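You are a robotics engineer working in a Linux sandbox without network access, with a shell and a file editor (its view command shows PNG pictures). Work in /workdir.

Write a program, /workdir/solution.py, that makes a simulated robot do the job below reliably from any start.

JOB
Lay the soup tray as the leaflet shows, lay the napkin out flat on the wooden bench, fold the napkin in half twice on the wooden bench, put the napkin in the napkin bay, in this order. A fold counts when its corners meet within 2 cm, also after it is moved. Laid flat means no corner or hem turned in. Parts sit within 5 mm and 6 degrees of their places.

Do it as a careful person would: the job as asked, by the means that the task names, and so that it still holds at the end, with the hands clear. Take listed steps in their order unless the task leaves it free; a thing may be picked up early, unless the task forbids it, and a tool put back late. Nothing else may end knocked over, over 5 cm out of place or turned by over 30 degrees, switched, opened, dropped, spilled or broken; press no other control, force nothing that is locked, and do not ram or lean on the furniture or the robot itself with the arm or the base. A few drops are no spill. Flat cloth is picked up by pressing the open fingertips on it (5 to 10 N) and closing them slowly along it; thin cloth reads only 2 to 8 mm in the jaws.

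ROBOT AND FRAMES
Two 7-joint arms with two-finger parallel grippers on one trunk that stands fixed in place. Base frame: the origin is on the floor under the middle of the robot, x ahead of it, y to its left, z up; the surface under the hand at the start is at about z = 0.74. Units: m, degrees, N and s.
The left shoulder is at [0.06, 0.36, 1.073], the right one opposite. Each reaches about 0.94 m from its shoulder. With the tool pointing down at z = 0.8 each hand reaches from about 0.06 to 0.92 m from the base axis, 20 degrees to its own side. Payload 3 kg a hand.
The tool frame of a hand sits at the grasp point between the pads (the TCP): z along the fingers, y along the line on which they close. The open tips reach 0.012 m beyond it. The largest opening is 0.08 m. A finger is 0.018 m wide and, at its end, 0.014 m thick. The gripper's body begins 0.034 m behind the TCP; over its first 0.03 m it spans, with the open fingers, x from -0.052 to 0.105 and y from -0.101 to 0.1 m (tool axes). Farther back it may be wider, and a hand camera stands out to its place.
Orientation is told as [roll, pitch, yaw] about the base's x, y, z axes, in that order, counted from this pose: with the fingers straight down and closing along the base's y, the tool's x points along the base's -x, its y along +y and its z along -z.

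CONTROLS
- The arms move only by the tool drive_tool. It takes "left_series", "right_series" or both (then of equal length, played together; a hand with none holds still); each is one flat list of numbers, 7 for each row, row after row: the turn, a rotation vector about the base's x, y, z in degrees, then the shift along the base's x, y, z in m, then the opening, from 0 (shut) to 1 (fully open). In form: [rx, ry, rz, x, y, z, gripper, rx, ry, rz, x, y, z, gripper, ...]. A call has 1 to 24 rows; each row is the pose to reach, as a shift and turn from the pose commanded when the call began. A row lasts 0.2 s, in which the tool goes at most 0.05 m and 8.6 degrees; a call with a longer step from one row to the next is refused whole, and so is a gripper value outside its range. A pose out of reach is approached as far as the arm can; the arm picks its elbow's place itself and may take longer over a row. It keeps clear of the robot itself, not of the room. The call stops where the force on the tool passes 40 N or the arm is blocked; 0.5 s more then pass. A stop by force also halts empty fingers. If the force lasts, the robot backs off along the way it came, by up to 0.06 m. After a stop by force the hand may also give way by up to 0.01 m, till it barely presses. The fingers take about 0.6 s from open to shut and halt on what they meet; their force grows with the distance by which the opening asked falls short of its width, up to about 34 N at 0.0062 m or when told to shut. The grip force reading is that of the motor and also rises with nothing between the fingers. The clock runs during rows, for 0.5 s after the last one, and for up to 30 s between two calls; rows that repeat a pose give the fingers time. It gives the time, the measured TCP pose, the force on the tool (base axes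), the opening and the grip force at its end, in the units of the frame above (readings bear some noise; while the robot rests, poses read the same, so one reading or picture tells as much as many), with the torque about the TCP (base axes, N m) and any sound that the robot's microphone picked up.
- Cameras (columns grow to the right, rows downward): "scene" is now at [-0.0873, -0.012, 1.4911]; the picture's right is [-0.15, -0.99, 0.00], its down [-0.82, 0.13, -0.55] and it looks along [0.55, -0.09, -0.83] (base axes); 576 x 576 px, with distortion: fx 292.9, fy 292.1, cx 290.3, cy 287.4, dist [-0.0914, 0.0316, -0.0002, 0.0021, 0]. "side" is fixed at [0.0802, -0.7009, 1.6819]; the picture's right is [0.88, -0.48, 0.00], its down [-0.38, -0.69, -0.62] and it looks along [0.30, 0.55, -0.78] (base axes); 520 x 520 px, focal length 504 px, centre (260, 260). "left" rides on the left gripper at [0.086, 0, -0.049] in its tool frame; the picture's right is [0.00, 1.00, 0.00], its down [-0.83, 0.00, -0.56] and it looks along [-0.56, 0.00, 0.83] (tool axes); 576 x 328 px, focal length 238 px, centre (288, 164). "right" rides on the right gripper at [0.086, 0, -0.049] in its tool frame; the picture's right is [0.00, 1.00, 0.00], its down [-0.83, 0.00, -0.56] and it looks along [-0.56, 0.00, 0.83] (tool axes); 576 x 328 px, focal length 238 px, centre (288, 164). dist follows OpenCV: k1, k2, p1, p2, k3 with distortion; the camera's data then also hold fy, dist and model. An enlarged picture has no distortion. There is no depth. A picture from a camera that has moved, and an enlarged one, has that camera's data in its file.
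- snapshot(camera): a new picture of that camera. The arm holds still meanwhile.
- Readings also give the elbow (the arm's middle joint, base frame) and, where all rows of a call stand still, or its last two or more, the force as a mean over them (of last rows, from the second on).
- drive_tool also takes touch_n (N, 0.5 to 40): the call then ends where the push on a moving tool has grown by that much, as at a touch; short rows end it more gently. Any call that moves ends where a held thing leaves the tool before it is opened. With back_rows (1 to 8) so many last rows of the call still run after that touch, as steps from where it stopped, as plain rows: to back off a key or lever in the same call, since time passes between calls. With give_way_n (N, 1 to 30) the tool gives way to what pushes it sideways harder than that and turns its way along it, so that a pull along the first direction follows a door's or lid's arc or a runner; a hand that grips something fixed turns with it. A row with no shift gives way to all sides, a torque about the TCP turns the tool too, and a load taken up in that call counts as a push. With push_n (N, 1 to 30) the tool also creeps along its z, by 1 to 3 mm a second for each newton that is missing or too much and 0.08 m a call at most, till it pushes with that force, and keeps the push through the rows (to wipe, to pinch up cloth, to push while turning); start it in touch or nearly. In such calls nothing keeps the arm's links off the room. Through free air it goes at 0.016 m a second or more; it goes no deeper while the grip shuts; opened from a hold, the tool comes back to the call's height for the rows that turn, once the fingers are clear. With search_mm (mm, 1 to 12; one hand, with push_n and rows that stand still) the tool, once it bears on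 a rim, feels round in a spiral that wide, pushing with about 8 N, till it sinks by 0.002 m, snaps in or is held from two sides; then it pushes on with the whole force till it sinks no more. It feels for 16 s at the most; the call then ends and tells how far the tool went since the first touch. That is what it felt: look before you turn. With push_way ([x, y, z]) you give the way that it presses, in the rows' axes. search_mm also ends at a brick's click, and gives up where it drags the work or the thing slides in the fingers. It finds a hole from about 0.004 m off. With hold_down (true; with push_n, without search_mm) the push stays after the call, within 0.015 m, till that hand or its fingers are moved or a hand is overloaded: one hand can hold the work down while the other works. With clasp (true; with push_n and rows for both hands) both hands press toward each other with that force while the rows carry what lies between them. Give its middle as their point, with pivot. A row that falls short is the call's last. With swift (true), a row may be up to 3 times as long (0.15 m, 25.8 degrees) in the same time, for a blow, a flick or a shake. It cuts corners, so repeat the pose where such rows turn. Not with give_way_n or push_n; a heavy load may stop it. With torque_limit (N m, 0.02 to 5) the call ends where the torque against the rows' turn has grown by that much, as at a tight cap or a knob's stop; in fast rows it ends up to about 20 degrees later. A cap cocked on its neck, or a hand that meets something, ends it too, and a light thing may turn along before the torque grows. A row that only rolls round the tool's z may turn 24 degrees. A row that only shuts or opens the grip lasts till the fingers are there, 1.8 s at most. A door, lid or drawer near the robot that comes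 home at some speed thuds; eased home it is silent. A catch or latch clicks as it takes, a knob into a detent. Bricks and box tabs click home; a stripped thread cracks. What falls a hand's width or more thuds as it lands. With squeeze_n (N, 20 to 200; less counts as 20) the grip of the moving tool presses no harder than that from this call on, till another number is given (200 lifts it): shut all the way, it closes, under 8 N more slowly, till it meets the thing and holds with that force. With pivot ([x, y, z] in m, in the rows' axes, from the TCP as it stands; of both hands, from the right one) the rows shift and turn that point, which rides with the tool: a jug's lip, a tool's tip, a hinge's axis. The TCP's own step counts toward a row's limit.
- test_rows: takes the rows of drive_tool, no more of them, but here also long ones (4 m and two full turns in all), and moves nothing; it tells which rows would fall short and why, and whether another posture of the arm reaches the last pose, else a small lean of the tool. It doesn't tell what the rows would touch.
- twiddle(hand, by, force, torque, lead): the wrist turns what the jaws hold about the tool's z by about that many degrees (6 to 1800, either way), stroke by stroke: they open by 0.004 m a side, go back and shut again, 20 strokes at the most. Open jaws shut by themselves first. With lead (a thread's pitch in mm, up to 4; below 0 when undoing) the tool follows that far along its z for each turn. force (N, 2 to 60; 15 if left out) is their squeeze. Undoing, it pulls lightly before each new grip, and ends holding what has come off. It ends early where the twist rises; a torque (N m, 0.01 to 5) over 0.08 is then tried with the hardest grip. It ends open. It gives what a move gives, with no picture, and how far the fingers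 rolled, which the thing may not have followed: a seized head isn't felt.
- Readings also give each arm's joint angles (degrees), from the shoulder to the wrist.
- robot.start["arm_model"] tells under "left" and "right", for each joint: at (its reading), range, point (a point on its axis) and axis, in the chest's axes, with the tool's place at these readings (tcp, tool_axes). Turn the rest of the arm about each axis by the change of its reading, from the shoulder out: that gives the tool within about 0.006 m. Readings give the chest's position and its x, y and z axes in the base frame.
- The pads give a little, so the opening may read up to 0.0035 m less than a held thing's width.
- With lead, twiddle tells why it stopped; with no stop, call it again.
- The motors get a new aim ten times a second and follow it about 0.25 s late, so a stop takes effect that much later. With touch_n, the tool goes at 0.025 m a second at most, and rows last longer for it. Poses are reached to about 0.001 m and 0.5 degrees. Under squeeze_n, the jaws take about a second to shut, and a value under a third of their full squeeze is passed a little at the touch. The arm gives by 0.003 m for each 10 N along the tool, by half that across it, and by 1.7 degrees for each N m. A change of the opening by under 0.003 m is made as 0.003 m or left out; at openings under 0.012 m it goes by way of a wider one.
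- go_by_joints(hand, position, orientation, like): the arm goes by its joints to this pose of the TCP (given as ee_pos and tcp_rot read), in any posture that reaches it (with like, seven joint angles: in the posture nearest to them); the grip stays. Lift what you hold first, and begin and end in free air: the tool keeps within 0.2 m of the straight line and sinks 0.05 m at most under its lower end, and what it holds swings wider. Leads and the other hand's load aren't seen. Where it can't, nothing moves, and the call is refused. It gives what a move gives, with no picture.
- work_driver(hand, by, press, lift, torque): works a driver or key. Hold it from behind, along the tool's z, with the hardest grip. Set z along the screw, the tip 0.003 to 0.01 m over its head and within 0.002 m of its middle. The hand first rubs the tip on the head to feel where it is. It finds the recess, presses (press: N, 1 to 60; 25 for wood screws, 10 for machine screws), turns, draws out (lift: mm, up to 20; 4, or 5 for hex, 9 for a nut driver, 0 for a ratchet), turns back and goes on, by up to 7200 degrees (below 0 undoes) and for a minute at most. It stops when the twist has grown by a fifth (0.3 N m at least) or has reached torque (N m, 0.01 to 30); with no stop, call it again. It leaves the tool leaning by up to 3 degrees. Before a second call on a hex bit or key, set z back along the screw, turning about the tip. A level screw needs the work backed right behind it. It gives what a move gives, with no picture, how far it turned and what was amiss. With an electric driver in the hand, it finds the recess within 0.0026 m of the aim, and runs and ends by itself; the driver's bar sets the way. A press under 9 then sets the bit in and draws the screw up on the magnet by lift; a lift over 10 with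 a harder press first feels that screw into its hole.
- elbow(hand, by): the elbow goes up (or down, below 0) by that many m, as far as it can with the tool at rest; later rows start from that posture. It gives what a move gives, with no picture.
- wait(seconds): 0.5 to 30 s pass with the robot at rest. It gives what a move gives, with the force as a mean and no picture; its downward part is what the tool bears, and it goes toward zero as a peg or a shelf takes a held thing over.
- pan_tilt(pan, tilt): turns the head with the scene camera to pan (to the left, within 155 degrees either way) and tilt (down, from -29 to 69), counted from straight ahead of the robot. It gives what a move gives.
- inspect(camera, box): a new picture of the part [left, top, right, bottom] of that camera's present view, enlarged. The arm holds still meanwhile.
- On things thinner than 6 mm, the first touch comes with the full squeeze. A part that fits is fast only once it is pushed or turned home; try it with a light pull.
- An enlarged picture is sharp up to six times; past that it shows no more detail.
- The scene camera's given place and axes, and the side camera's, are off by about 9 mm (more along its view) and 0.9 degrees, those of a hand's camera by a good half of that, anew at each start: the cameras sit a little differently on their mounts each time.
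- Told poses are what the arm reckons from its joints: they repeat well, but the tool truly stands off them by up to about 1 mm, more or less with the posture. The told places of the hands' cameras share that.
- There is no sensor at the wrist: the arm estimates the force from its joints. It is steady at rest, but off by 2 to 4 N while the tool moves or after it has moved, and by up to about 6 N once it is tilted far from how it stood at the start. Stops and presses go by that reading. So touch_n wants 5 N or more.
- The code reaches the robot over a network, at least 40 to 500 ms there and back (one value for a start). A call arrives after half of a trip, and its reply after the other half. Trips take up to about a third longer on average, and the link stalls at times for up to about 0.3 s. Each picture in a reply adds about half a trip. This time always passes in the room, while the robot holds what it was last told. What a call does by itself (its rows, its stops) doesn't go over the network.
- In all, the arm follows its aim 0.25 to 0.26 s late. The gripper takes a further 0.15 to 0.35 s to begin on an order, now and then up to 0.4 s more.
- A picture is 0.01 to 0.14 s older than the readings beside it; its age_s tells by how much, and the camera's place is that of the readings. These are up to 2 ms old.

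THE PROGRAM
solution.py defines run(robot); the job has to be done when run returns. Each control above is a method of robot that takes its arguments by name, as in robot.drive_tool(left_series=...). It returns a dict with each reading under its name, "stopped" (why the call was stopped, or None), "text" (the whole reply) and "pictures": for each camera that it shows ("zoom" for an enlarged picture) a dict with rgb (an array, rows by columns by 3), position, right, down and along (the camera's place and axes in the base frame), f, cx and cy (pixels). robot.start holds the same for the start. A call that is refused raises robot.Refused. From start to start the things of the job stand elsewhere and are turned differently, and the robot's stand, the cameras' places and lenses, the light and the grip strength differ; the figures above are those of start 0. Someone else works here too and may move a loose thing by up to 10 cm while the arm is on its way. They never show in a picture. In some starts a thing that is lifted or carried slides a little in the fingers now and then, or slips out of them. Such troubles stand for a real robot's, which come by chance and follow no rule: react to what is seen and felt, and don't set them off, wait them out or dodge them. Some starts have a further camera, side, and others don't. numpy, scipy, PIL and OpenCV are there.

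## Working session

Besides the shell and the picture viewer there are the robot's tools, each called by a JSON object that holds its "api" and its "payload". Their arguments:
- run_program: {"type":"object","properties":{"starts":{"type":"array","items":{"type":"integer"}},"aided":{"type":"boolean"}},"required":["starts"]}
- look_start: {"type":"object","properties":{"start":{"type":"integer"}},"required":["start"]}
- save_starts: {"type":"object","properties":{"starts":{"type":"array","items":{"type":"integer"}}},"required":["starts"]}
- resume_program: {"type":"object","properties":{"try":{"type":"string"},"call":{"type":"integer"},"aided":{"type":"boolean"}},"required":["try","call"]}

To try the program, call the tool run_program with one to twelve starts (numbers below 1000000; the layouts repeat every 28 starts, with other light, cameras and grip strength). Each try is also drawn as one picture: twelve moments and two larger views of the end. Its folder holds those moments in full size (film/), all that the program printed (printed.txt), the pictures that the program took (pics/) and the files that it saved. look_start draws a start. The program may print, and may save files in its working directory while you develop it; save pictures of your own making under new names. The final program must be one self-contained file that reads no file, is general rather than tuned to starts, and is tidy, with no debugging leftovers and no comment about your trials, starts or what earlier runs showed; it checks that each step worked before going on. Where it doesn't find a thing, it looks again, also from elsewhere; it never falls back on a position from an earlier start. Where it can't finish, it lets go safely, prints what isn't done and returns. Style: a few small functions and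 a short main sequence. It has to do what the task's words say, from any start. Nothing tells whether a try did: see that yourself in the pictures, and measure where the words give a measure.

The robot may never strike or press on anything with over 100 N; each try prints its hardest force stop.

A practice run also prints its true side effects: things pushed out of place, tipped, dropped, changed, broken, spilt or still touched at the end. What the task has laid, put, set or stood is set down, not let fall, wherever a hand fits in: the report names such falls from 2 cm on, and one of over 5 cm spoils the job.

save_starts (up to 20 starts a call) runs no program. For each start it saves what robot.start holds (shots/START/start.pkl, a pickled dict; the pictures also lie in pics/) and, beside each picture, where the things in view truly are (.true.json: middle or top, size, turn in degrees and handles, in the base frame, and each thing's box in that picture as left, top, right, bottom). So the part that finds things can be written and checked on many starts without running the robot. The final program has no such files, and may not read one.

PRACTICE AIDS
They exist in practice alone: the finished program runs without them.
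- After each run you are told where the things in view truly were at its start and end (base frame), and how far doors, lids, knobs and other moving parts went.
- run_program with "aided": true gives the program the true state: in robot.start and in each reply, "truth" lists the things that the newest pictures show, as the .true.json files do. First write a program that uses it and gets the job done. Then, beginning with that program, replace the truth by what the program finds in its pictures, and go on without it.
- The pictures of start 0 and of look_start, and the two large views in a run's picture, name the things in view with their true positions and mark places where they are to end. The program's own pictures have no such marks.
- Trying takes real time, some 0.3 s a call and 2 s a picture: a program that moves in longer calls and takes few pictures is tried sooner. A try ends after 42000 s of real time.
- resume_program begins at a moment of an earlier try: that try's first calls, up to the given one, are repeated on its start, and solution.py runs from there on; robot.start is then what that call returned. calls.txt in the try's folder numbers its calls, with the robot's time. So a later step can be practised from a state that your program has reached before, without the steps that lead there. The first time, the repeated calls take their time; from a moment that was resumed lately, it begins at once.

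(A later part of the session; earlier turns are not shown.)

```bash
cd /workdir; cat part/10_basics.py part/25_arms.py part/70_napkin.py
```

```text
"""Lay the soup tray, then spread the napkin, fold it twice and put it in the napkin bay."""
import copy
import itertools

import cv2
import numpy as np
from scipy.ndimage import gaussian_filter1d, map_coordinates, maximum_filter1d, uniform_filter1d
from scipy.optimize import least_squares
from scipy.spatial.transform import Rotation as Rot

BENCH = 0.74
UP = np.array([0.0, 0.0, 1.0])
DOWN = np.diag([-1.0, 1.0, -1.0])
HANDS = ("left", "right")


class Unfinished(Exception):
    """A step that could not be done."""


def require(condition, trouble):
    if not condition:
        raise Unfinished(trouble)


# ---------------------------------------------------------------- geometry

def unit(v):
    return v / (np.linalg.norm(v, axis=-1, keepdims=True) + 1e-12)


def at(xy, z):
    return np.array([xy[0], xy[1], z])


def heading(v):
    return np.degrees(np.arctan2(v[1], v[0]))


def towards(degrees):
    return np.array([np.cos(np.radians(degrees)), np.sin(np.radians(degrees))])


def turn(axis, degrees):
    return Rot.from_rotvec(unit(np.asarray(axis, float)) * degrees, degrees=True).as_matrix()


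def angle(a, b):
    return np.degrees(np.arccos(np.clip(unit(a) @ unit(b), -1, 1)))


def swing(a, b):
    """The smallest rotation that takes direction a to direction b."""
    axis = np.cross(a, b)
    return turn(axis if np.linalg.norm(axis) > 1e-9 else np.cross(a, [0.6, 0.8, 0.01]), angle(a, b))


def tool(yaw, pitch=0.0):
    """Fingers down, the camera towards yaw + 180; pitch raises the camera's side."""
    return turn(UP, yaw) @ turn([0, 1, 0], pitch) @ DOWN


def distance(a, b):
    return np.linalg.norm(np.subtract(a[:2], b[:2]))


def ramp(values, low, high):
    return np.clip((values - low) / (high - low), 0, 1)


# ---------------------------------------------------------------- the arms

SHOULDER = {"left": np.array([0.06, 0.36, 1.073]), "right": np.array([0.06, -0.36, 1.073])}
LENS, SIGHT = np.array([0.086, 0.0, -0.049]), unit(np.array([-0.56, 0.0, 0.83]))
FULLY_OPEN = 0.08


def box(low, high, pitch=0.012):
    return np.array(list(itertools.product(*(np.linspace(a, b, int((b - a) / pitch) + 2) for a, b in zip(low, high)))))


BODY = np.vstack([box((-0.021, -0.102, -0.036), (0.021, 0.102, -0.035)), box((-0.02, -0.1, -0.105), (0.02, 0.1, -0.06), 0.04),
                  box((-0.053, -0.017, -0.08), (-0.03, 0.017, -0.035), 0.02), box((0.07, -0.016, -0.07), (0.104, 0.016, -0.042), 0.02),
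                  box((-0.045, -0.045, -0.15), (0.045, 0.045, -0.11), 0.05), box((-0.08, -0.08, -0.24), (0.08, 0.08, -0.17), 0.08)])
FINGER = np.vstack([box((-0.009, 0, -0.008), (0.009, 0.014, 0.012), 0.007), box((-0.01, 0.008, -0.035), (0.01, 0.026, -0.024), 0.01)])


def fingers(opening):
    return [(FINGER + [0, opening / 2, 0]) * [1, side, 1] for side in (-1, 1)]


def hand_points(opening):
    return np.vstack([BODY, *fingers(opening)])


def yaw_and_lean(hand, position, rotation):
    """The tool's yaw, taken within the range of the arm's last joint, that range's middle, and the tool's lean."""
    lean = swing(-UP, rotation[:, 2])
    middle = heading(position - 0.2 * rotation[:, 2] - SHOULDER[hand]) + (45 if hand == "right" else -45)
    yaw = middle + (heading(-(lean.T @ rotation)[:, 0]) - middle + 180) % 360 - 180
    return yaw, middle, Rot.from_matrix(lean).as_rotvec()


def stretch(hand, position, rotation):
    """How near the elbow is to fully bent or fully straight: 0 is easy, from 1 on the pose is out of reach."""
    wrist = position - 0.207 * rotation[:, 2] - SHOULDER[hand]
    along = wrist @ rotation[:, 2]
    span = np.hypot(along, np.linalg.norm(wrist - along * rotation[:, 2]) - 0.088)
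    return max(0, (0.29 - span) / 0.06, (span - 0.64) / 0.065)


def strain(hand, position, rotation):
    """The same for the elbow and the last joint together."""
    yaw, middle, _ = yaw_and_lean(hand, position, rotation)
    return max(stretch(hand, position, rotation), (abs(yaw - middle) - 100) / 45)


def eased(hand, position, rotation):
    """The pose, leant towards or away from the shoulder as far as it takes to bring it well within reach."""
    across = np.cross(UP, position - SHOULDER[hand])
    for lean in sorted(range(-40, 41, 2), key=abs):
        if stretch(hand, position, turn(across, lean) @ rotation) < 0.75:
            return position, turn(across, lean) @ rotation
    return position, rotation


def between(hand, start, end, shares):
    """Poses on the way from start to end, turning the way round that the last joint allows."""
    (yaw0, _, lean0), (yaw1, _, lean1) = yaw_and_lean(hand, *start[:2]), yaw_and_lean(hand, *end[:2])
    return [(start[0] + s * (end[0] - start[0]),
             Rot.from_rotvec(lean0 + s * (lean1 - lean0)).as_matrix() @ tool(yaw0 + s * (yaw1 - yaw0))) for s in shares]


def viewpoint(target, span, yaw, slant):
    """The tool's pose from which its camera looks at target, slant degrees off straight down."""
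    rotation = tool(yaw, 34 - slant)
    return target - rotation @ (span * SIGHT + LENS), rotation


def as_rows(origin, way):
    """The numbers for drive_tool that lead from the origin's pose through these (position, rotation, opening)."""
    return [float(value) for position, rotation, opening in way for value in (
        *Rot.from_matrix(rotation @ origin[1].T).as_rotvec(degrees=True), *(position - origin[0]), np.clip(opening / FULLY_OPEN, 0, 1))]


class Arms:
    """The robot, its latest readings and what has been learnt of its hand cameras."""

    def __init__(self, robot):
        self.robot, self.state = robot, dict(robot.start)
        self.opening = {hand: FULLY_OPEN for hand in HANDS}
        self.mount = {hand: np.zeros(6) for hand in HANDS}
        self.wood = {hand: np.array([0.22, 0.35]) for hand in HANDS}

    def pose(self, hand):
        rotation = Rot.from_euler("xyz", self.state[hand + "_tcp_rot"], degrees=True).as_matrix() @ DOWN
        return np.array(self.state[hand + "_ee_pos"]), rotation

    def width(self, hand):
        return self.state[hand + "_gripper_width"]

    def path(self, goals, step, rows):
        """Rows of (position, rotation, opening) for each hand; None in a goal keeps what was before."""
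        now = {hand: (*self.pose(hand), self.opening[hand]) for hand in goals[0]}
        path = {hand: [] for hand in now}
        for goal in goals:
            ends = {hand: tuple(a if b is None else b for a, b in itertools.zip_longest(now[hand], goal[hand])) for hand in now}
            count = rows
            for hand in now:
                sweep = [Rot.from_matrix(r) for _, r in between(hand, now[hand], ends[hand], np.linspace(0, 1, 7))]
                degrees = 6 * max(np.degrees((a.inv() * b).magnitude()) for a, b in zip(sweep, sweep[1:]))
                count = max(count, int(degrees / 8) + 1, int(np.linalg.norm(ends[hand][0] - now[hand][0]) / step) + 1)
            shares = np.arange(1, count + 1) / count
            for hand in now:
                openings = now[hand][2] + shares * (ends[hand][2] - now[hand][2])
                path[hand] += [(*p, o) for p, o in zip(between(hand, now[hand], ends[hand], shares), openings)]
            now = ends
        return path

    def go(self, *goals, step=0.045, rows=1, hold=0, **options):
        """Drive through the goals, each {hand: (position, rotation, opening)}. Returns why it stopped, or None."""
        path = {hand: way + way[-1:] * hold for hand, way in self.path(goals, step, rows).items()}
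        origin = {hand: self.pose(hand) for hand in path}
        for first in range(0, len(next(iter(path.values()))), 24):
            series = {}
            for hand, way in path.items():
                part = way[first:first + 24]
                series[hand + "_series"] = as_rows(origin[hand], part)
                origin[hand], self.opening[hand] = part[-1][:2], part[-1][2]
            self.state.update(self.robot.drive_tool(**series, **options))
            note_move(self, path, origin, options)  # DEV
            if self.state["stopped"]:
                return self.state["stopped"]
            if "push_n" not in options and not all(self.is_at(hand, *origin[hand]) for hand in path):
                return "fell short"
        return None

    def can_follow(self, goals):
        """Whether the arms could go through these goals from where they are."""
        series = {hand + "_series": as_rows(self.pose(hand), [(*goal[hand], 0) for goal in goals]) for hand in goals[0]}
        return "every row is in reach" in self.robot.test_rows(**series)["text"]

    def shut(self, hands):
        """Shut the fingers till they grip with their full force."""
        for _ in range(4):
            if not self.go({hand: (None, None, 0.0) for hand in hands}, hold=2) and all(
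                    self.state[hand + "_grip_force"] > 15 for hand in hands):
                return

    def is_at(self, hand, position, rotation):
        here, turned = self.pose(hand)
        return np.linalg.norm(here - position) < 0.008 and Rot.from_matrix(turned @ rotation.T).magnitude() < 0.06

    def repose(self, hand, position, rotation):
        """Go by the joints, through free air, into the arm's natural posture for this pose."""
        yaw, middle, _ = yaw_and_lean(hand, position, rotation)
        side = 1 if hand == "right" else -1
        like = [side * (middle - side * 45), 10, 0, 125, 0, 45, side * (middle - yaw) - 45]
        try:
            self.state.update(self.robot.go_by_joints(
                hand=hand, position=position.tolist(), like=[float(joint) for joint in like],
                orientation=Rot.from_matrix(rotation @ DOWN).as_euler("xyz", degrees=True).tolist()))
            note("repose", hand, position, self.state[hand + "_joint angles"])  # DEV
        except self.robot.Refused:
            note("repose refused", hand, position)  # DEV
            return False
        return self.is_at(hand, position, rotation)

    def look(self, hand, part=None):
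        """A picture by this hand's camera, or an enlarged part of one, with its own fingers masked out."""
        reply = self.robot.snapshot(camera=hand) if part is None else self.robot.inspect(camera=hand, box=part)
        view = View(reply["pictures"][hand if part is None else "zoom"], self.mount[hand], self.wood[hand])
        position, rotation = self.pose(hand)
        for finger in fingers(self.width(hand)):
            view.free &= ~view.cover(finger @ rotation.T + position, 7)
        note_view(self, hand, reply, view)  # DEV
        return view


# ---------------------------------------------------------------- seeing the napkin

SIDE, PIXEL = 0.30, 0.001


class Sheet:
    """The napkin as seen from straight above. Its outline runs anticlockwise, in steps of 4 mm."""

    def __init__(self, view, middle, z):
        self.view, self.corner = view, np.asarray(middle[:2]) - 0.4
        tint, free = (ground(view, image, z, self.corner, (800, 800), PIXEL) for image in (view.tint, view.free))
        self.white = ramp(tint[..., 0], 0.8, 0.2).astype(np.float32)
        red = cv2.morphologyEx(np.uint8((tint[..., 0] > 0.4) & (tint[..., 1] < 0.05)) & free, cv2.MORPH_OPEN, np.ones((3, 3)))
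        cloth = (tint[..., 0] - 2 * tint[..., 1] > 0.36) & cv2.dilate(red, disc(0.014)) & free
        cloth = cv2.morphologyEx(cloth, cv2.MORPH_CLOSE, disc(0.014))
        rim = max(cv2.findContours(cloth, cv2.RETR_EXTERNAL, cv2.CHAIN_APPROX_NONE)[0], key=cv2.contourArea, default=np.zeros((1, 1, 2), int))
        self.mask = cv2.fillPoly(np.zeros_like(cloth), [rim], 1)
        self.share = self.mask.sum() * (PIXEL / SIDE) ** 2
        self.whole = not (cv2.dilate(self.mask, disc(0.008)) > free).any()
        rim = gaussian_filter1d(self.corner + PIXEL * rim[:, 0, ::-1], 2.5, axis=0, mode="wrap")
        run = np.r_[0, np.cumsum(np.linalg.norm(np.diff(rim, axis=0), axis=1))]
        self.outline = np.array([np.interp(np.arange(0, run[-1] + 1e-6, 0.004), run, rim[:, k]) for k in (0, 1)]).T
        self.inward = unit(np.roll(self.outline, -2, 0) - np.roll(self.outline, 2, 0))[:, ::-1] * [-1, 1]
        self.middle = (self.outline.min(0) + self.outline.max(0)) / 2

    def sample(self, image, xy):
        return map_coordinates(image, np.moveaxis((xy - self.corner) / PIXEL, -1, 0), order=1)

    def hems(self):
        """How much each place of the outline is a hem: red at first, with a white line running along behind."""
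        depths = np.arange(0.008, 0.043, 0.002)
        inward = unit(gaussian_filter1d(self.inward, 2, axis=0, mode="wrap"))
        across = self.sample(self.white * self.mask, self.outline[:, None] + depths[:, None] * inward[:, None])
        across = uniform_filter1d(across, 10, axis=0, mode="wrap")
        return ramp(across[:, depths > 0.024].max(1) - across[:, depths < 0.021].max(1), 0.2, 0.5)

    def grain(self):
        """How much each place of the outline runs along the lines of the pattern."""
        dx, dy = np.gradient(cv2.GaussianBlur(self.white, (0, 0), 2)) * cv2.erode(self.mask, disc(0.012))
        size, bearing = np.hypot(dx, dy), 4 * np.arctan2(dy, dx)
        total, cos, sin = (self.sample(cv2.GaussianBlur(size * part, (0, 0), 12), self.outline + 0.02 * self.inward)
                           for part in (1, np.cos(bearing), np.sin(bearing)))
        bearing = 4 * np.arctan2(*gaussian_filter1d(self.inward, 3, axis=0, mode="wrap").T[::-1])
        return ramp((cos * np.cos(bearing) + sin * np.sin(bearing)) / (total + 1e-6), 0.1, 0.5)

    def tips(self):
        """The square corners of the outline that look like the napkin's own: {place in the outline: point}."""
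        outline, depths, tips = self.outline, np.arange(0.006, 0.058, 0.002), {}
        lines = [np.exp(-((depths - margin) / 0.005) ** 2) for margin in np.arange(0.024, 0.043, 0.003)]
        jut = ((np.roll(outline, 8, 0) / 2 + np.roll(outline, -8, 0) / 2 - outline) * self.inward).sum(1)
        for k in np.flatnonzero((jut > 0.012) & (jut == maximum_filter1d(jut, 11, mode="wrap"))):
            ahead, behind = (outline[(k + way * np.array([3, 7, 12])) % len(outline)] for way in (1, -1))
            a, b = unit(ahead[2] - ahead[0]), unit(behind[2] - behind[0])
            if 55 < angle(a, b) < 125:
                point = ahead[1] + a * np.linalg.solve(np.c_[a, -b], behind[1] - ahead[1])[0]
                white = self.sample(self.white * self.mask, point + depths[:, None, None] * a + depths[:, None] * b)
                if max(np.corrcoef(white.ravel(), np.maximum.outer(p, q).ravel())[0, 1] for p in lines for q in lines) > 0.62:
                    tips[k] = point
        return tips

    def corner_near(self, xy, ways):
        """The corner about here between the edges that face these two ways, or None."""
        axes = towards(np.array(ways)).T
        near = (self.outline - xy) @ axes.T
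        near = near[abs(near).max(1) < 0.08]
        tip = near[near.sum(1).argmax()] if len(near) else np.zeros(2)
        edges = [near[(abs(near[:, 1 - k] - tip[1 - k] + 0.024) < 0.016) & (near[:, k] > tip[k] - 0.018), k] for k in (0, 1)]
        return xy + [np.median(edge) for edge in edges] @ axes if min(map(len, edges)) > 3 and abs(tip).max() < 0.05 else None

    def corners(self, line):
        """The corners of the quadrangle that fits the outline, anticlockwise; the first side runs about along line."""
        slope = -cv2.minAreaRect(np.float32(self.outline * [1000, -1000]))[2]
        slope += 90 * round((line - slope) / 90)
        lines = []
        for a in slope + np.arange(0, 360, 90):
            along, depth = (self.outline @ np.array([towards(a), towards(a + 90)]).T).T
            along, depth = ramp(along, along.min(), along.max()), ramp(depth, depth.min(), depth.max())
            side = self.outline[(abs(along - 0.5) < 0.36) & (depth < 0.4)]
            dx, dy, x, y = cv2.fitLine(np.float32(side * 1000), cv2.DIST_HUBER, 2, 0.01, 0.01)[:, 0]
            lines.append(np.cross([x / 1000, y / 1000, 1], [dx, dy, 0]))
        crossings = np.cross(np.roll(lines, 1, axis=0), lines)
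        return crossings[:, :2] / crossings[:, 2:]


def look_at_napkin(bench, xy, span=0.42):
    """The napkin as the left camera shows it from above, sought from this place on."""
    for place in (xy, (0.75, bench.left - 0.2), (0.45, bench.left - 0.22), bench.tray, (0.8, bench.left - 0.25)):
        for _ in range(3):
            slant = np.clip((place[0] - 0.55) * 120, 0, 30)
            view = bench.view("left", np.add(place[:2], (0.1 * span, 0)), span, 0, slant)
            sheet = Sheet(view.without(bench.pieces), place, FLOOR if bench.is_on_tray(place) else BENCH + 0.001)
            note_sheet(sheet)  # DEV
            if sheet.share < 0.06:
                break
            if sheet.whole and distance(sheet.middle, place) < 0.12:
                return sheet
            place, span = sheet.middle, span + 0.03
        else:
            return sheet
    raise Unfinished("the napkin was not found")
```

```bash
cd /workdir; cat dev/cloth_run.py; cat build.py; ls dev tools; python tools/seq.py 068
```

```text
import re as _re
def start_no(robot):
    m=_re.search(r'start(\d+)',_os.getcwd())
    key=tuple(np.round(robot.start['left_ee_pos'],3))
    return int(m[1]) if m else _STARTS.get(key,0)
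def setup(robot):
    _D['watch']=True
    bench=Bench(Arms(robot))
    robot.pan_tilt(pan=22,tilt=52)
    bench.rest("right"); bench.find_tray("left"); bench.find_edges(); bench.rest("left")
    bench.find_tray("right"); bench.find_leaflet(); bench.travel("right",*STANDBY)
    for step in LAYING: bench.pieces.append(place_of(bench,step))
    _pickle.dump(dict(tray=bench.tray,leaflet=bench.leaflet,front=bench.front,left=bench.left,mount=bench.arms.mount,wood=bench.arms.wood),open('bench.pkl','wb'))
    return bench
def run(robot):
    global PLEAT,FOOT
    s=start_no(robot); note('start',s,_os.getcwd())
    v=_ORDER.index(s) if s in _ORDER else 0
    KNOB.update(push=(12,16)[v%2],bias=(0,0.8)[v%2])
    _D['limit']=520; _D['snaps']=('opened','face','turned','in bay')
    note('knob',KNOB,FOOT,PLEAT)
    bench=setup(robot)
    try: serve_napkin(bench); note('DONE')
    except Unfinished as trouble: note('UNFINISHED',trouble)
    except Exception:
        import traceback; note('CRASH',traceback.format_exc())
_ORDER=[0,1,3,5,6,11,12,13,15,21,23,25]
_STARTS={(0.496, 0.175, 1.02): 0, (0.518, 0.177, 1.041): 1, (0.601, 0.231, 1.052): 2, (0.539, 0.196, 1.068): 3, (0.577, 0.224, 1.039): 4, (0.5, 0.152, 0.999): 5, (0.602, 0.341, 1.073): 6, (0.406, 0.056, 1.067): 7, (0.508, 0.179, 1.046): 8, (0.632, 0.28, 1.065): 9, (0.546, 0.287, 1.076): 10, (0.437, 0.278, 1.038): 11, (0.613, 0.281, 1.048): 12, (0.541, 0.272, 1.045): 13, (0.594, 0.186, 0.999): 14, (0.601, 0.212, 1.014): 15, (0.477, 0.274, 1.029): 16, (0.605, 0.242, 1.035): 17, (0.596, 0.336, 0.978): 18, (0.629, 0.187, 1.016): 19, (0.54, 0.174, 1.031): 20, (0.581, 0.255, 1.047): 21, (0.65, 0.253, 1.061): 22, (0.619, 0.213, 0.978): 23, (0.637, 0.162, 1.003): 24, (0.577, 0.165, 1.036): 25, (0.564, 0.221, 0.999): 26, (0.492, 0.18, 1.069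): 27}
"""python build.py [final] [extra.py]: join part/*.py into solution.py"""
import glob,sys
src=''.join(open(f).read() for f in sorted(glob.glob('/workdir/part/*.py')))
if 'final' in sys.argv: src=''.join(l for l in src.splitlines(True) if not l.rstrip().endswith('# DEV'))
else:
    src+=open('/workdir/dev/hooks.py').read()
    for f in sys.argv[1:]: src+='\n\n'+open(f).read()
compile(src,'solution.py','exec'); open('/workdir/solution.py','w').write(src); print(len(src.splitlines()),'lines')
dev:
cl.py
cloth_run.py
exp
hooks.py
labelled.pkl
lib.py
mock.py
mounts.pkl
plan.py
plan2.py
prof.py
res.sh
room.py
sheets.py
sv.py
t1.py
t10.py
t11.py
t12.py
t13.py
t14.py
t15.py
t16.py
t17.py
t2.py
t3.py
t4.py
t5.py
t6.py
t7.py
t8.py
t9.py
tips.pkl
trayfit.py
traymeasure.py
trayx.npy

tools:
data.py
ed.py
lg.sh
mont.py
seq.py
show.sh
sum.sh
truth.py
start0 v11:0.35 1H v12:0.37 2H(sc0.13 L4 s-1 w120 c0 >L100) !carry v13:0.22 2H(sc0.06 L1 s-1 w128 c0 >L40) v14:0.59 2H(sc0.18 L57 s1 w171 c0 >L40) !miss v15:0.57 2H(sc0.21 L55 s1 w130 c1 >L40) v17:0.59 2H(sc0.33 L131 s1 w276 c2 >L40) !miss v18:0.58 2H(sc0.29 L128 s1 w234 c1 >L40) !miss v19:0.57 2H(sc0.28 L122 s1 w190 c1 >L40) v21:0.89 2H(sc0.44 L43 s-1 w277 c2 >L40) v23:0.91 2H(sc0.33 L31 s1 w247 c1 >L40) v25:0.91 2H(sc0.44 L41 s-1 w279 c2 >L40) v27:0.97
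start1 v11:0.28 1H v12:0.36 2H(sc0.29 L62 s-1 w211 c1 >L30) !miss v13:0.35 2H(sc0.18 L73 s-1 w162 c0 >L100) !carry v14:0.19 1H v15:0.33 2H(sc0.23 L69 s-1 w138 c1 >L110) v16:0.39 2H(sc0.30 L2 s-1 w230 c1 >L100) v18:0.75 2H(sc0.16 L4 s-1 w166 c0 !the arms cannot lay the napkin f v19:0.75 2H(sc0.16 L16 s1 w162 c1 !the arms cannot lay the napkin f v20:0.76 2H(sc0.14 L16 s1 w203 c1 !the arms cannot lay the napkin f v21:0.76 2H(sc0.14 L5 s-1 w120 c0 >L100) !carry v22:0.25 2H(sc0.10 L3 s1 w116 c0 >L40) !carry v23:0.24
start3 v11:0.37 1H v12:0.52 2H(sc0.10 L23 s1 w129 c0 >L90) v13:0.83 2H(sc0.33 L91 s-1 w242 c2 >L80) v14:0.88 2H(sc0.39 L79 s1 w262 c2 >L80) v15:0.91 2H(sc0.23 L74 s-1 w285 c2 >L80) !miss v16:0.85 2H(sc0.24 L77 s1 w265 c2 >L80) !miss v17:0.80 2H(sc0.14 L81 s1 w229 c1 >L90) v18:0.91 2H(sc0.22 L-2 s-1 w228 c0 !the arms cannot lay the napkin f v19:0.91 2H(sc0.19 L84 s-1 w279 c1 >L80) !miss v20:0.84 1H v21:0.37 1H v22:0.28 2H(sc0.06 L44 s-1 w124 c0 >L90) v23:0.42
start5 v11:0.34 1H !get v12:0.34 1H v13:0.35 1H v14:0.52 2H(sc0.20 L106 s1 w140 c1 >L90) v15:0.71 1H v16:0.64 2H(sc0.30 L73 s-1 w244 c1 >L70) !miss v17:0.60 2H(sc0.32 L70 s-1 w251 c1 >L70) v19:0.90 2H(sc0.25 L74 s1 w269 c2 >L90) !miss v20:0.90 2H(sc0.15 L74 s1 w227 c1 >L90) v21:0.95 2H(sc0.20 L-2 s-1 w220 c1 >L60) !miss v22:0.90 2H(sc0.20 L88 s1 w243 c2 >L90) !miss v23:0.91
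start6 v11:0.28 1H v12:0.40 1H v13:0.29 1H v14:0.47 2H(sc0.16 L75 s-1 w190 c1 >L90) v16:0.90 2H(sc0.13 L91 s1 w194 c0 >L40) !miss v17:0.89 2H(sc0.12 L97 s-1 w160 c1 >L90) v19:0.66 2H(sc0.32 L-2 s-1 w266 c1 >L50) !miss v20:0.63 2H(sc0.29 L-1 s-1 w224 c1 !the arms cannot lay the napkin f v21:0.63 2H(sc0.23 L0 s-1 w224 c0 !the arms cannot lay the napkin f v22:0.63 1H v23:0.49 2H(sc0.21 L72 s-1 w202 c0 >L90) v25:0.65 2H(sc0.30 L-6 s-1 w258 c1 >L70) v27:0.95 2H(sc0.44 L70 s1 w277 c2 >L50) v29:0.98
start11 v11:0.37 1H !miss v12:0.38 1H v13:0.53 1H !miss v14:0.53 1H v15:0.59 1H !carry v16:0.59 1H v17:0.44 1H v18:0.37 1H v19:0.33 1H v20:0.33 1H v21:0.39 1H !miss v22:0.41 1H !miss v23:0.42 1H v24:0.36 1H v25:0.40 1H v26:0.41 1H v27:0.29 1H v28:0.36
start12 v11:0.27 1H v12:0.27 2H(sc0.20 L46 s1 w198 c0 >L40) v13:0.30 2H(sc0.22 L58 s-1 w205 c0 >L100) v15:0.56 2H(sc0.24 L33 s-1 w152 c1 !the arms cannot lay the napkin f v16:0.56 2H(sc0.12 L110 s1 w233 c1 >L80) v17:0.85 2H(sc0.28 L76 s-1 w276 c2 >L50) v19:0.97 **S0 t=315 [298,302,288,300,419,420] v24:0.51 **S1 t=366 [17,302,9,301,309,294] v26:0.26 **S2 t=406 [16,18,5,6,10,14] v28:0.26 **S3 t=457 [14,14,7,4,10,15] !the napkin is not in its bay v32:0.25 1H !miss v33:0.25 1H !miss v34:0.25 1H !miss v35:0.25
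start13 v11:0.34 1H v12:0.47 2H(sc0.08 L46 s-1 w118 c0 >L90) !miss v13:0.47 2H(sc0.09 L45 s-1 w194 c0 >L80) v14:0.46 1H v15:0.28 2H(sc0.04 L30 s1 w135 c1 >L90) v17:0.51 2H(sc0.30 L10 s-1 w221 c1 !the arms cannot lay the napkin f v18:0.51 2H(sc0.26 L12 s-1 w178 c1 !the arms cannot lay the napkin f
start15 v11:0.28 1H v12:0.38 1H v13:0.41 1H v14:0.23 1H v15:0.37 1H v16:0.27 1H v17:0.31 1H v18:0.33 1H v19:0.41 1H v20:0.32 1H v21:0.34 1H v22:0.32 2H(sc0.12 L60 s-1 w191 c1 >L90) v24:0.78 2H(sc0.29 L93 s1 w257 c2 >L80) v26:0.97 **S0 t=531 [297,302,292,293,423,414] v31:0.47 **S1 t=584 [293,12,294,14,298,289] v33:0.26 **S2 t=626 [17,15,14,15,25,6] v35:0.25 **S3 t=677 [22,10,6,16,18,6] DONE
start21 v11:0.28 1H v12:0.41 2H(sc0.11 L65 s-1 w223 c0 >L100) v13:0.61 2H(sc0.34 L14 s-1 w187 c2 !the arms cannot lay the napkin f v14:0.62 2H(sc0.22 L13 s-1 w144 c1 >L100) !carry v15:0.27 1H v16:0.35 2H(sc0.09 L68 s-1 w147 c0 >L100) v17:0.39 2H(sc0.14 L7 s-1 w122 c0 >L100) !carry v18:0.29 1H v19:0.36 1H v20:0.52 2H(sc0.11 L35 s1 w189 c0 !the arms cannot lay the napkin f v21:0.52 2H(sc0.06 L34 s1 w197 c0 >L90) v22:0.65 2H(sc0.24 L68 s-1 w163 c1 >L60) v23:0.75
start23 v11:0.34 1H v12:0.46 2H(sc0.21 L28 s1 w184 c0 !the arms cannot lay the napkin f v13:0.46 2H(sc0.16 L31 s1 w141 c0 !the arms cannot lay the napkin f v14:0.46 2H(sc0.16 L26 s1 w143 c0 !the arms cannot lay the napkin f v15:0.46 2H(sc0.15 L30 s1 w196 c0 !the arms cannot lay the napkin f v16:0.46 2H(sc0.11 L31 s1 w149 c0 !the arms cannot lay the napkin f v17:0.46 1H v18:0.38 2H(sc0.23 L44 s1 w252 c0 >L40) !miss v19:0.37 2H(sc0.23 L55 s-1 w235 c0 >L100) v20:0.57 2H(sc0.23 L17 s1 w138 c1 !the arms cannot lay the napkin f v21:0.57 2H(sc0.18 L26 s1 w180 c1 !the arms cannot lay the napkin f v22:0.57 2H(sc0.15 L113 s1 w169 c1 >L10) v23:0.85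 2H(sc0.34 L8 s-1 w252 c1 >L40) v25:0.91
start25 v11:0.32 1H v12:0.36 2H(sc0.08 L46 s1 w128 c0 >L80) v13:0.49 2H(sc0.32 L32 s-1 w157 c2 !the arms cannot lay the napkin f v14:0.49 2H(sc0.21 L31 s-1 w116 c1 !the arms cannot lay the napkin f v15:0.49 2H(sc0.05 L95 s1 w129 c0 >L80) v16:0.43 2H(sc0.26 L22 s-1 w169 c1 !the arms cannot lay the napkin f v17:0.43 2H(sc0.22 L20 s-1 w126 c1 >L90) !carry v18:0.24 1H v19:0.35 2H(sc0.20 L34 s1 w187 c0 !the arms cannot lay the napkin f v20:0.35 2H(sc0.18 L30 s1 w176 c0 >L90) v21:0.44 2H(sc0.24 L2 s-1 w163 c1 !the arms cannot lay the napkin f v22:0.44 2H(sc0.20 L4 s-1 w123 c1 >L90) !carry v23:0.22 2H(sc0.08 L2 s1 w122 c1 !the arms cannot lay the napkin f v24:0.22
```

```bash
cd /workdir; cat dev/hooks.py; cat tools/lg.sh; ls runs/068_start12 | head -20
```

```text
# ---- dev hooks
import time as _time, pickle as _pickle, os as _os
np.set_printoptions(suppress=True, precision=4, linewidth=200)
_KIND={'straw bowl stand':'stand','clay soup bowl':'bowl','soup bowl lid':'lid','sauce dish':'dish','cork coaster':'coaster','red clay tumbler':'tumbler','salt shaker':'shaker'}
_D={'log':None,'truth':[],'n':0,'t0':_time.time(),'sim':0,'calls':0}
def _fmt(x):
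    if isinstance(x,(float,np.floating)): return '%.4g'%x
    if isinstance(x,(tuple,list)): return '('+' '.join(_fmt(y) for y in x)+')'
    if isinstance(x,np.ndarray): return '['+' '.join(_fmt(y) for y in np.round(x.astype(float),4).ravel())+']'
    return str(x)
def note(*a):
    line=' '.join(_fmt(x) for x in a)
    if _os.environ.get('OFFLINE'):
        if _os.environ['OFFLINE']=='1': print(line)
        return
    if _D['log'] is None: _D['log']=open('log.txt','a')
    _D['log'].write(line+'\n'); _D['log'].flush()
def note_move(arms,path,origin,options):
    s=arms.state; _D['sim']=s['time_s']
    note('  go t=%.1f r=%d'%(s['time_s'],_time.time()-_D['t0']),s['stopped'] or '',options or '',*[(h[0],np.array(s[h+'_ee_pos']),np.array(s[h+'_tcp_rot']),'err',round(1000*np.linalg.norm(s[h+'_ee_pos']-origin[h][0]),1),np.array(s[h+'_contact_force']),s[h+'_gripper_width'],s[h+'_grip_force']) for h in path])
def note_view(arms,hand,reply,view):
    _D['n']+=1; _D['truth']=reply.get('truth') or []
    note('  view',_D['n'],hand,np.array(arms.state[hand+'_joint angles']))
    pic=dict(view.picture); pic['rgb']=cv2.imencode('.png',pic['rgb'])[1]
    pic.update(tcp=arms.pose(hand),width=arms.width(hand),mount=arms.mount[hand],wood=arms.wood[hand],truth=_D['truth'],hand=hand)
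    _pickle.dump(pic,open('view%03d.pkl'%_D['n'],'wb'))
def _true(piece):
    T=[t for t in _D['truth'] if _KIND.get(t['name'])==piece.kind]
    if not T: return ''
    t=min(T,key=lambda t:distance(t['centre'],piece.middle))
    return 'true err %s tilt %s'%(_fmt(((piece.middle-t['centre'])*1000).round(1)),t['tilt'])
def note_piece(tag,piece,before=None):
    note(' ',tag,piece.kind,piece.middle,'tilt %.1f m %.2f c %.2f'%(piece.tilt(),piece.match,getattr(piece,'colour',-1)),'' if before is None else ('moved',((piece.middle-before.middle)*1000).round(1)),_true(piece))
def note_tray(tag,tray,quality,mount=None):
    T=[t for t in _D['truth'] if t['name']=='soup tray']
    note(' ',tag,tray,'q %.2f'%quality,'' if mount is None else np.r_[np.degrees(mount[:3]),mount[3:]*1000].round(2),T and (T[0]['centre'],T[0]['yaw']))
def note_leaflet(L):
    T=[t for t in _D['truth'] if 'leaflet' in t['name']]
    note('  leaflet',L,T and L-np.r_[T[0]['centre'][:2]-.0965*towards(T[0]['yaw']+90),T[0]['yaw']+90])
def note_held(arms,held,seen):
    s=seen.within(*arms.pose('right')); T=[t for t in _D['truth'] if _KIND.get(t['name'])==held.kind]
    p,R=arms.pose('right')
    tr=T and ((min((np.array(t['centre']) for t in T),key=lambda c:distance(c,seen.middle))-p)@R-held.middle)*1000
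    note('  held',held.kind,'seen-model',((s.middle-held.middle)*1000).round(1),'turn %.1f m %.2f'%(angle(s.axis,held.axis),seen.match),'true-model',tr if len(T)==0 else tr.round(1))
def _nap():
    T=[t for t in _D['truth'] if t['name']=='napkin']
    if not T: return 'napkin unseen'
    K=np.array(T[0]['own_corners']); _D['K']=K
    d=[int(round(1000*np.linalg.norm(K[i]-K[j]))) for i,j in ((0,1),(1,2),(2,3),(3,0),(0,2),(1,3))]
    return 'NAP open %.2f top %.3f d %s K %s'%(T[0]['lies_open'],T[0]['top_z'],d,(K*1000).round().astype(int).tolist())
def note_sheet(sheet):
    note(' sheet v%d share %.3f whole %d'%(_D['n'],sheet.share,sheet.whole),sheet.middle,_nap())
def note_cloth(arms,tag):
    if not _D.get('watch'): return note(' ',tag,[arms.width(h) for h in HANDS])
    r=arms.robot.snapshot(camera='scene'); _D['truth']=r.get('truth') or []
    note(' ',tag,[arms.width(h) for h in HANDS],_nap())
def _snap(arms,tag,cams):
    _D['k']=_D.get('k',0)+1
    for c in cams:
        r=arms.robot.snapshot(camera=c); cv2.imwrite('s%03d_%s_%s.jpg'%(_D['k'],tag.replace(' ','_'),c[0]),r['pictures'][c]['rgb'][...,::-1])
def _off(hold):
    K=_D['K']; out=[]
    for h,c in hold.corners().items():
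        k=K[np.argsort(np.linalg.norm(K[:,:2]-c,axis=1))[:2]]
        out.append([(int(1000*(q[:2]-c)@towards(hold.way)),int(1000*(q[:2]-c)@towards(hold.line)),int(1000*(q[2]-BENCH))) for q in k if distance(q,c)<0.1])
    return out
def note_snap(arms,tag,end=None,cams=HANDS):
    if _D.get('watch') and tag in _D.get('snaps',()): _snap(arms,tag,cams)
    if tag in ('low','down') and tag not in _D.get('snaps',()): return
    note_cloth(arms,tag)
    if end is not None and 'K' in _D and _D.get('watch'): note('  OFF',_off(end))
def note_corners(hold,corners):
    _nap(); K=_D.get('K')
    note('  corners',*[None if c is None else ('moved',((c-e)*1000).round(0),'err',None if K is None else ((c-K[np.linalg.norm(K[:,:2]-c,axis=1).argmin(),:2])*1000).round(0)) for c,e in zip(corners,hold.corners().values())])
def note_fold(n):
    note('STAGE',n,'t=%d'%_D['sim'],_nap())
#!/bin/bash
# lg.sh RUN : log without the plain moves
grep -vE "^  go t=[0-9.]+ r=[0-9]+  +[({]|^  view|^repose " /workdir/runs/$1/log.txt | cut -c1-${2:-200}
bench.pkl
calls.txt
film
film.png
log.txt
pics
printed.txt
s001_opened_l.jpg
s001_opened_r.jpg
s002_opened_l.jpg
s002_opened_r.jpg
s003_opened_l.jpg
s003_opened_r.jpg
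s004_opened_l.jpg
s004_opened_r.jpg
s005_opened_l.jpg
s005_opened_r.jpg
s006_face_l.jpg
s007_turned_l.jpg
s008_face_l.jpg
```

```bash
cd /workdir; sed -n 1,232p part/50_bench.py
```

```text
# ---------------------------------------------------------------- the bench and what stands on it

CELL, CORNER, CELLS = 0.002, np.array([-0.1, -1.0]), (650, 950)
MARGINS = (0.004, 0.007, 0.011, 0.018)
COUNTS = {"lid": 1, "bowl": 1, "tumbler": 1, "stand": 1, "coaster": 1, "shaker": 1, "dish": 3}
WARE, REST = (0.48, -0.47), {"left": np.array([0.42, 0.56, 1.02]), "right": np.array([0.42, -0.56, 1.02])}


def cells(points):
    index = np.clip(np.rint((np.asarray(points)[..., :2] - CORNER) / CELL).astype(int), 0, np.subtract(CELLS, 1))
    return index[..., 0], index[..., 1]


def disc(radius):
    reach = int(radius / CELL + 0.5)
    return np.uint8(np.hypot(*np.mgrid[-reach:reach + 1, -reach:reach + 1]) <= radius / CELL + 0.3)


def tray_points(tray):
    tops = [box((x0, y0, height), (x1, y1, height), 0.003) for x0, y0, x1, y1, height in WALLS]
    points = np.vstack([*tops, box((-0.16, -0.145, 0), (0.16, 0.145, 0), 0.005), TRAY_EDGES[:, [0, 1, 4]]])
    return np.c_[on_tray(tray, points), FLOOR + points[:, 2]]


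def leaflet_body(leaflet):
    """The leaflet's sloping face and the prop behind it."""
    across, up, _ = box((-0.21, 0, 0), (0.21, 0.4, 0), 0.005).T
    points = leaflet_points(leaflet[None], across, up)[0]
    return np.c_[points[:, :2], np.minimum(points[:, 2], BENCH + 0.267)]


def moved_with(piece, before, after):
    """The piece after the tray under it has gone from one pose to the other."""
    return piece.within(at(before, 0), turn(UP, before[2])).moved(at(after, 0), turn(UP, after[2]))


class Relief:
    """The height of what stands on the bench, cell by cell, grown sideways by each of the margins."""

    def __init__(self, ground_heights, points):
        heights = ground_heights.copy()
        np.maximum.at(heights, cells(points), points[:, 2])
        self.grown = np.array([cv2.dilate(heights, disc(margin)) for margin in MARGINS])

    def rise(self, points):
        """For each margin, how far the points would have to rise to be clear."""
        return (self.grown[(slice(None), *cells(points))] - points[:, 2]).max(1)

    def crowding(self, points):
        return np.dot(self.rise(points) > -0.001, (20, 3, 1, 0.3))


class Bench:
    """Where everything was last seen, and the moves that keep clear of it. held is the piece in the right tool's frame."""

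    def __init__(self, arms):
        self.arms, self.tray, self.leaflet, self.held, self.front, self.left = arms, None, None, None, None, None
        self.pieces, self.vacated = [], []
        self.heights = np.full(CELLS, BENCH, np.float32)
        for shoulder in SHOULDER.values():
            cv2.circle(self.heights, tuple(int(k) for k in cells(shoulder)[::-1]), int(0.11 / CELL), 1.15, -1)

    def relief(self, without=None):
        points = [np.zeros((0, 3))] + [piece.skin() for piece in self.pieces if piece is not without]
        points += [] if self.tray is None else [tray_points(self.tray)]
        points += [] if self.leaflet is None else [leaflet_body(self.leaflet)]
        return Relief(self.heights, np.vstack(points))

    def room(self, xy):
        """Whether a piece can stand here, as far as the leaflet and the clutter go."""
        ahead, across = in_tray(self.leaflet, xy)
        return self.heights[cells(xy)] < BENCH + 0.02 and not (-0.005 < ahead < 0.25 and abs(across) < 0.21)

    def is_on_tray(self, xy):
        return np.all(abs(in_tray(self.tray, xy)) < [0.16, 0.145])

    def levels(self, xy):
        """The heights of what a piece may stand on here."""
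        return (FLOOR,) if self.is_on_tray(xy) else (BENCH, BENCH + 0.01)

    def route(self, hand, position, rotation):
        """Poses that lead up, across at the lowest safe height, and down to this pose."""
        relief, start = self.relief(), self.arms.pose(hand)
        solid = np.vstack([hand_points(self.arms.width(hand))] + ([self.held.skin()] if self.held and hand == "right" else []))
        yaws = [yaw_and_lean(hand, *pose)[0] for pose in (start, (position, rotation))]
        count = int(max(np.linalg.norm(position - start[0]) / 0.04, abs(yaws[1] - yaws[0]) / 6.5)) + 2
        straight = between(hand, start, (position, rotation), np.linspace(0, 1, count))
        level, way = BENCH, straight
        for _ in range(2):
            rises = [(p[2], relief.rise(solid @ r.T + p)[-1] + 0.015) for p, r in way]
            level = max([level] + [z + rise for z, rise in rises if rise > 0])
            way = [eased(hand, at(p, max(p[2], level)), r) for p, r in straight]
        return way[int(start[0][2] > level):] + [(position, rotation)] * int(position[2] < level)

    def travel(self, hand, position, rotation, opening=None):
        """Move over everything on the bench to this pose, or as near to it as the arm comes with ease."""
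        for _ in range(2):
            way = self.route(hand, position, rotation)
            stopped = self.arms.go(*({hand: (*pose, opening if k else None)} for k, pose in enumerate(way, len(way) == 1)))
            if not stopped or "left the tool" in stopped:
                return
            here, turned = self.arms.pose(hand)
            self.arms.go({hand: eased(hand, at(here, max(here[2], BENCH + 0.22)), turned)})
            self.arms.repose(hand, *eased(hand, at(position, max(position[2], BENCH + 0.24)), rotation))
        raise Unfinished(f"the {hand} arm cannot get to {np.round(position, 2)}")

    def rest(self, hand):
        self.travel(hand, REST[hand], tool(0), FULLY_OPEN)

    def look(self, hand):
        return self.arms.look(hand).without([self.held.moved(*self.arms.pose("right"))] if self.held else [])

    def view(self, hand, xy, span, yaw, slant, z=BENCH):
        self.travel(hand, *viewpoint(at(xy, z), span, yaw, slant), None if self.held else FULLY_OPEN)
        return self.look(hand)

    def set_tray(self, tray):
        """Take this for the tray's pose; what stands on it has gone along."""
        self.pieces = [moved_with(p, self.tray, tray) if self.is_on_tray(p.middle) else p for p in self.pieces]
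        self.tray = tray

    def find_tray(self, hand):
        """Find the tray, and by it this camera's true place on its mount and the colour of the bench's wood."""
        arms, side = self.arms, 1 if hand == "right" else -1
        for xy in ((0.45, -0.05), (0.45, -0.25), (0.45, 0.1), (0.38, -0.1)):
            overview = self.view(hand, xy, 0.48, 0, 0)
            tray, _, quality = fit_tray(search_tray(overview), [overview])
            note("tray searched", tray, quality)  # DEV
            if quality > 0.3:
                self.set_tray(tray)
                yaw = heading(at(tray, 0) - SHOULDER[hand])
                views = [overview] + [self.view(hand, tray, span, yaw + side * a, slant) for span, a, slant in ((0.34, 60, 15), (0.26, -90, 20))]
                views = [view.without(self.pieces) for view in views]
                tray, mount, quality = fit_tray(tray, views, arms.mount[hand], (0.014, 0.01, 0.006, 0.003, 0.002))
                note_tray("tray", tray, quality, mount)  # DEV
                if quality > 0.5:
                    self.set_tray(tray)
                    arms.mount[hand], arms.wood[hand] = mount, arms.wood[hand] + wood_tint(overview, tray)
                    return
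        raise Unfinished("the tray was not found")

    def find_edges(self):
        """Where the bench ends in front and on the left: lines that two views agree on, with less yellow beyond."""
        corner, step, rises = np.array([0.18, self.tray[1] + 0.26]), np.repeat([-1.0, 1.0], 4), []
        for middle in ((0.25, 0.1), (0.32, 0.18)):
            view = self.view("left", corner + middle, 0.45, 0, 0)
            yellow = ground(view, view.tint.sum(2), BENCH, corner, (170, 260), CELL)
            rises.append([np.correlate(np.median(yellow[:110, :130], axis=1), step), np.correlate(np.median(yellow[90:], axis=0), -step)])
        self.front, self.left = corner + CELL * np.array([np.minimum(*rise).argmax() + 4 for rise in zip(*rises)])
        note("edges", self.front, self.left)  # DEV

    def follow_tray(self, view):
        """Bring the tray's pose up to date by this view, or seek the tray anew if it has been moved."""
        tray, _, quality = fit_tray(self.tray, [view.without(self.pieces)], reaches=(0.005, 0.002, 0.001), slack=(0.002, 0.002, 0.3))
        note_tray("local", tray, quality)  # DEV
        if quality > 0.45:
            self.set_tray(tray)
        else:
            self.find_tray("right")

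    def find_leaflet(self):
        self.leaflet = search_leaflet([self.view("right", (0.72, y), 0.5, yaw, 42) for y, yaw in ((-0.02, 0), (-0.2, 0))])
        note_leaflet(self.leaflet)  # DEV

    def note_clutter(self, views):
        """Enter the tableware's board and the cloth that lies about, both more yellow than the bench."""
        for yellow, z, top in ((0.14, 0.01, 0.01), (0.44, 0.03, 0.06)):
            seen = [ground(view, view.free, BENCH + z, CORNER, CELLS, CELL) for view in views]
            shown = [ground(view, view.free & (view.tint[..., 1] > yellow), BENCH + z, CORNER, CELLS, CELL) for view in views]
            patch = cv2.morphologyEx(np.uint8(sum(shown) > 0.6 * sum(seen)), cv2.MORPH_OPEN, disc(0.012))
            self.heights = np.maximum(self.heights, BENCH + top * patch.astype(np.float32))

    def missing(self):
        return {kind: count - have for kind, count in COUNTS.items() if (have := sum(p.kind == kind for p in self.pieces)) < count}

    def find_pieces(self, near):
        """Look round this place, then over the rest of the bench, till every piece is found."""
        places = [(near, 0.42, 0), (near, 0.32, 35), (WARE, 0.42, 20), (self.tray, 0.42, 0), ((0.6, -0.55), 0.42, 0),
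                  ((0.4, -0.65), 0.42, 0), ((0.45, 0.1), 0.42, 35)]
        for xy, span, yaw in places:
            if not self.missing():
                return
            views = [self.view("right", xy, span, yaw + a, slant) for a, slant in ((90, 25), (0, 0), (-70, 25))]
            self.note_clutter(views)
            for kind, count in self.missing().items():
                self.pieces += search_pieces(kind, count, views, self, xy, 1.6 * span)
        if self.missing():
            raise Unfinished("not found: " + ", ".join(self.missing()))

    def beside(self, piece):
        """The pieces but this one and those that it stands on or under."""
        return [other for other in self.pieces if distance(other.middle, piece.middle) > 0.02]

    def seen_again(self, piece, view):
        """The piece as this view shows it, or None if it is no longer about there."""
        view = view.without(self.beside(piece))
        fit = fit_piece(piece, [view], SLIDING, (0.005, 0.003, 0.002))
        fit.colour = coloured_share(fit, [view])
        note_piece("again", fit, piece)  # DEV
        return fit if convincing(fit) and np.linalg.norm(fit.middle - piece.middle) < 0.012 else None

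    def refresh(self, piece, view):
        """The piece as this view shows it; if it is gone, it is sought and None returned."""
        seen = self.seen_again(piece, view)
        if seen:
            self.pieces[self.pieces.index(piece)] = seen
        else:
            self.seek([piece])
        return seen

    def check_pieces(self, view, pieces):
        """Seek again those of these pieces that this view should show where they were, and does not."""
        self.seek([piece for piece in pieces
                   if view.without(self.beside(piece)).sees(piece.skin()).mean() > 0.7 and not self.seen_again(piece, view)])

    def measure(self, piece):
        """Fit the piece anew from three sides, or else seek it."""
        yaw = heading(piece.middle - SHOULDER["right"]) + 30
        views = [self.view("right", piece.middle, 0.24, yaw + a, 25, piece.middle[2]).without(self.beside(piece)) for a in (80, 0, -80)]
        fit = best_fit(piece.kind, piece.middle, [piece.lowest()], views)
        note_piece("measured", fit, piece)  # DEV
        if convincing(fit):
            self.pieces[self.pieces.index(piece)] = fit
        else:
            self.seek([piece])

    def seek(self, gone):
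        self.pieces = [piece for piece in self.pieces if piece not in gone]
        if gone:
            self.find_pieces(gone[0].middle)
```

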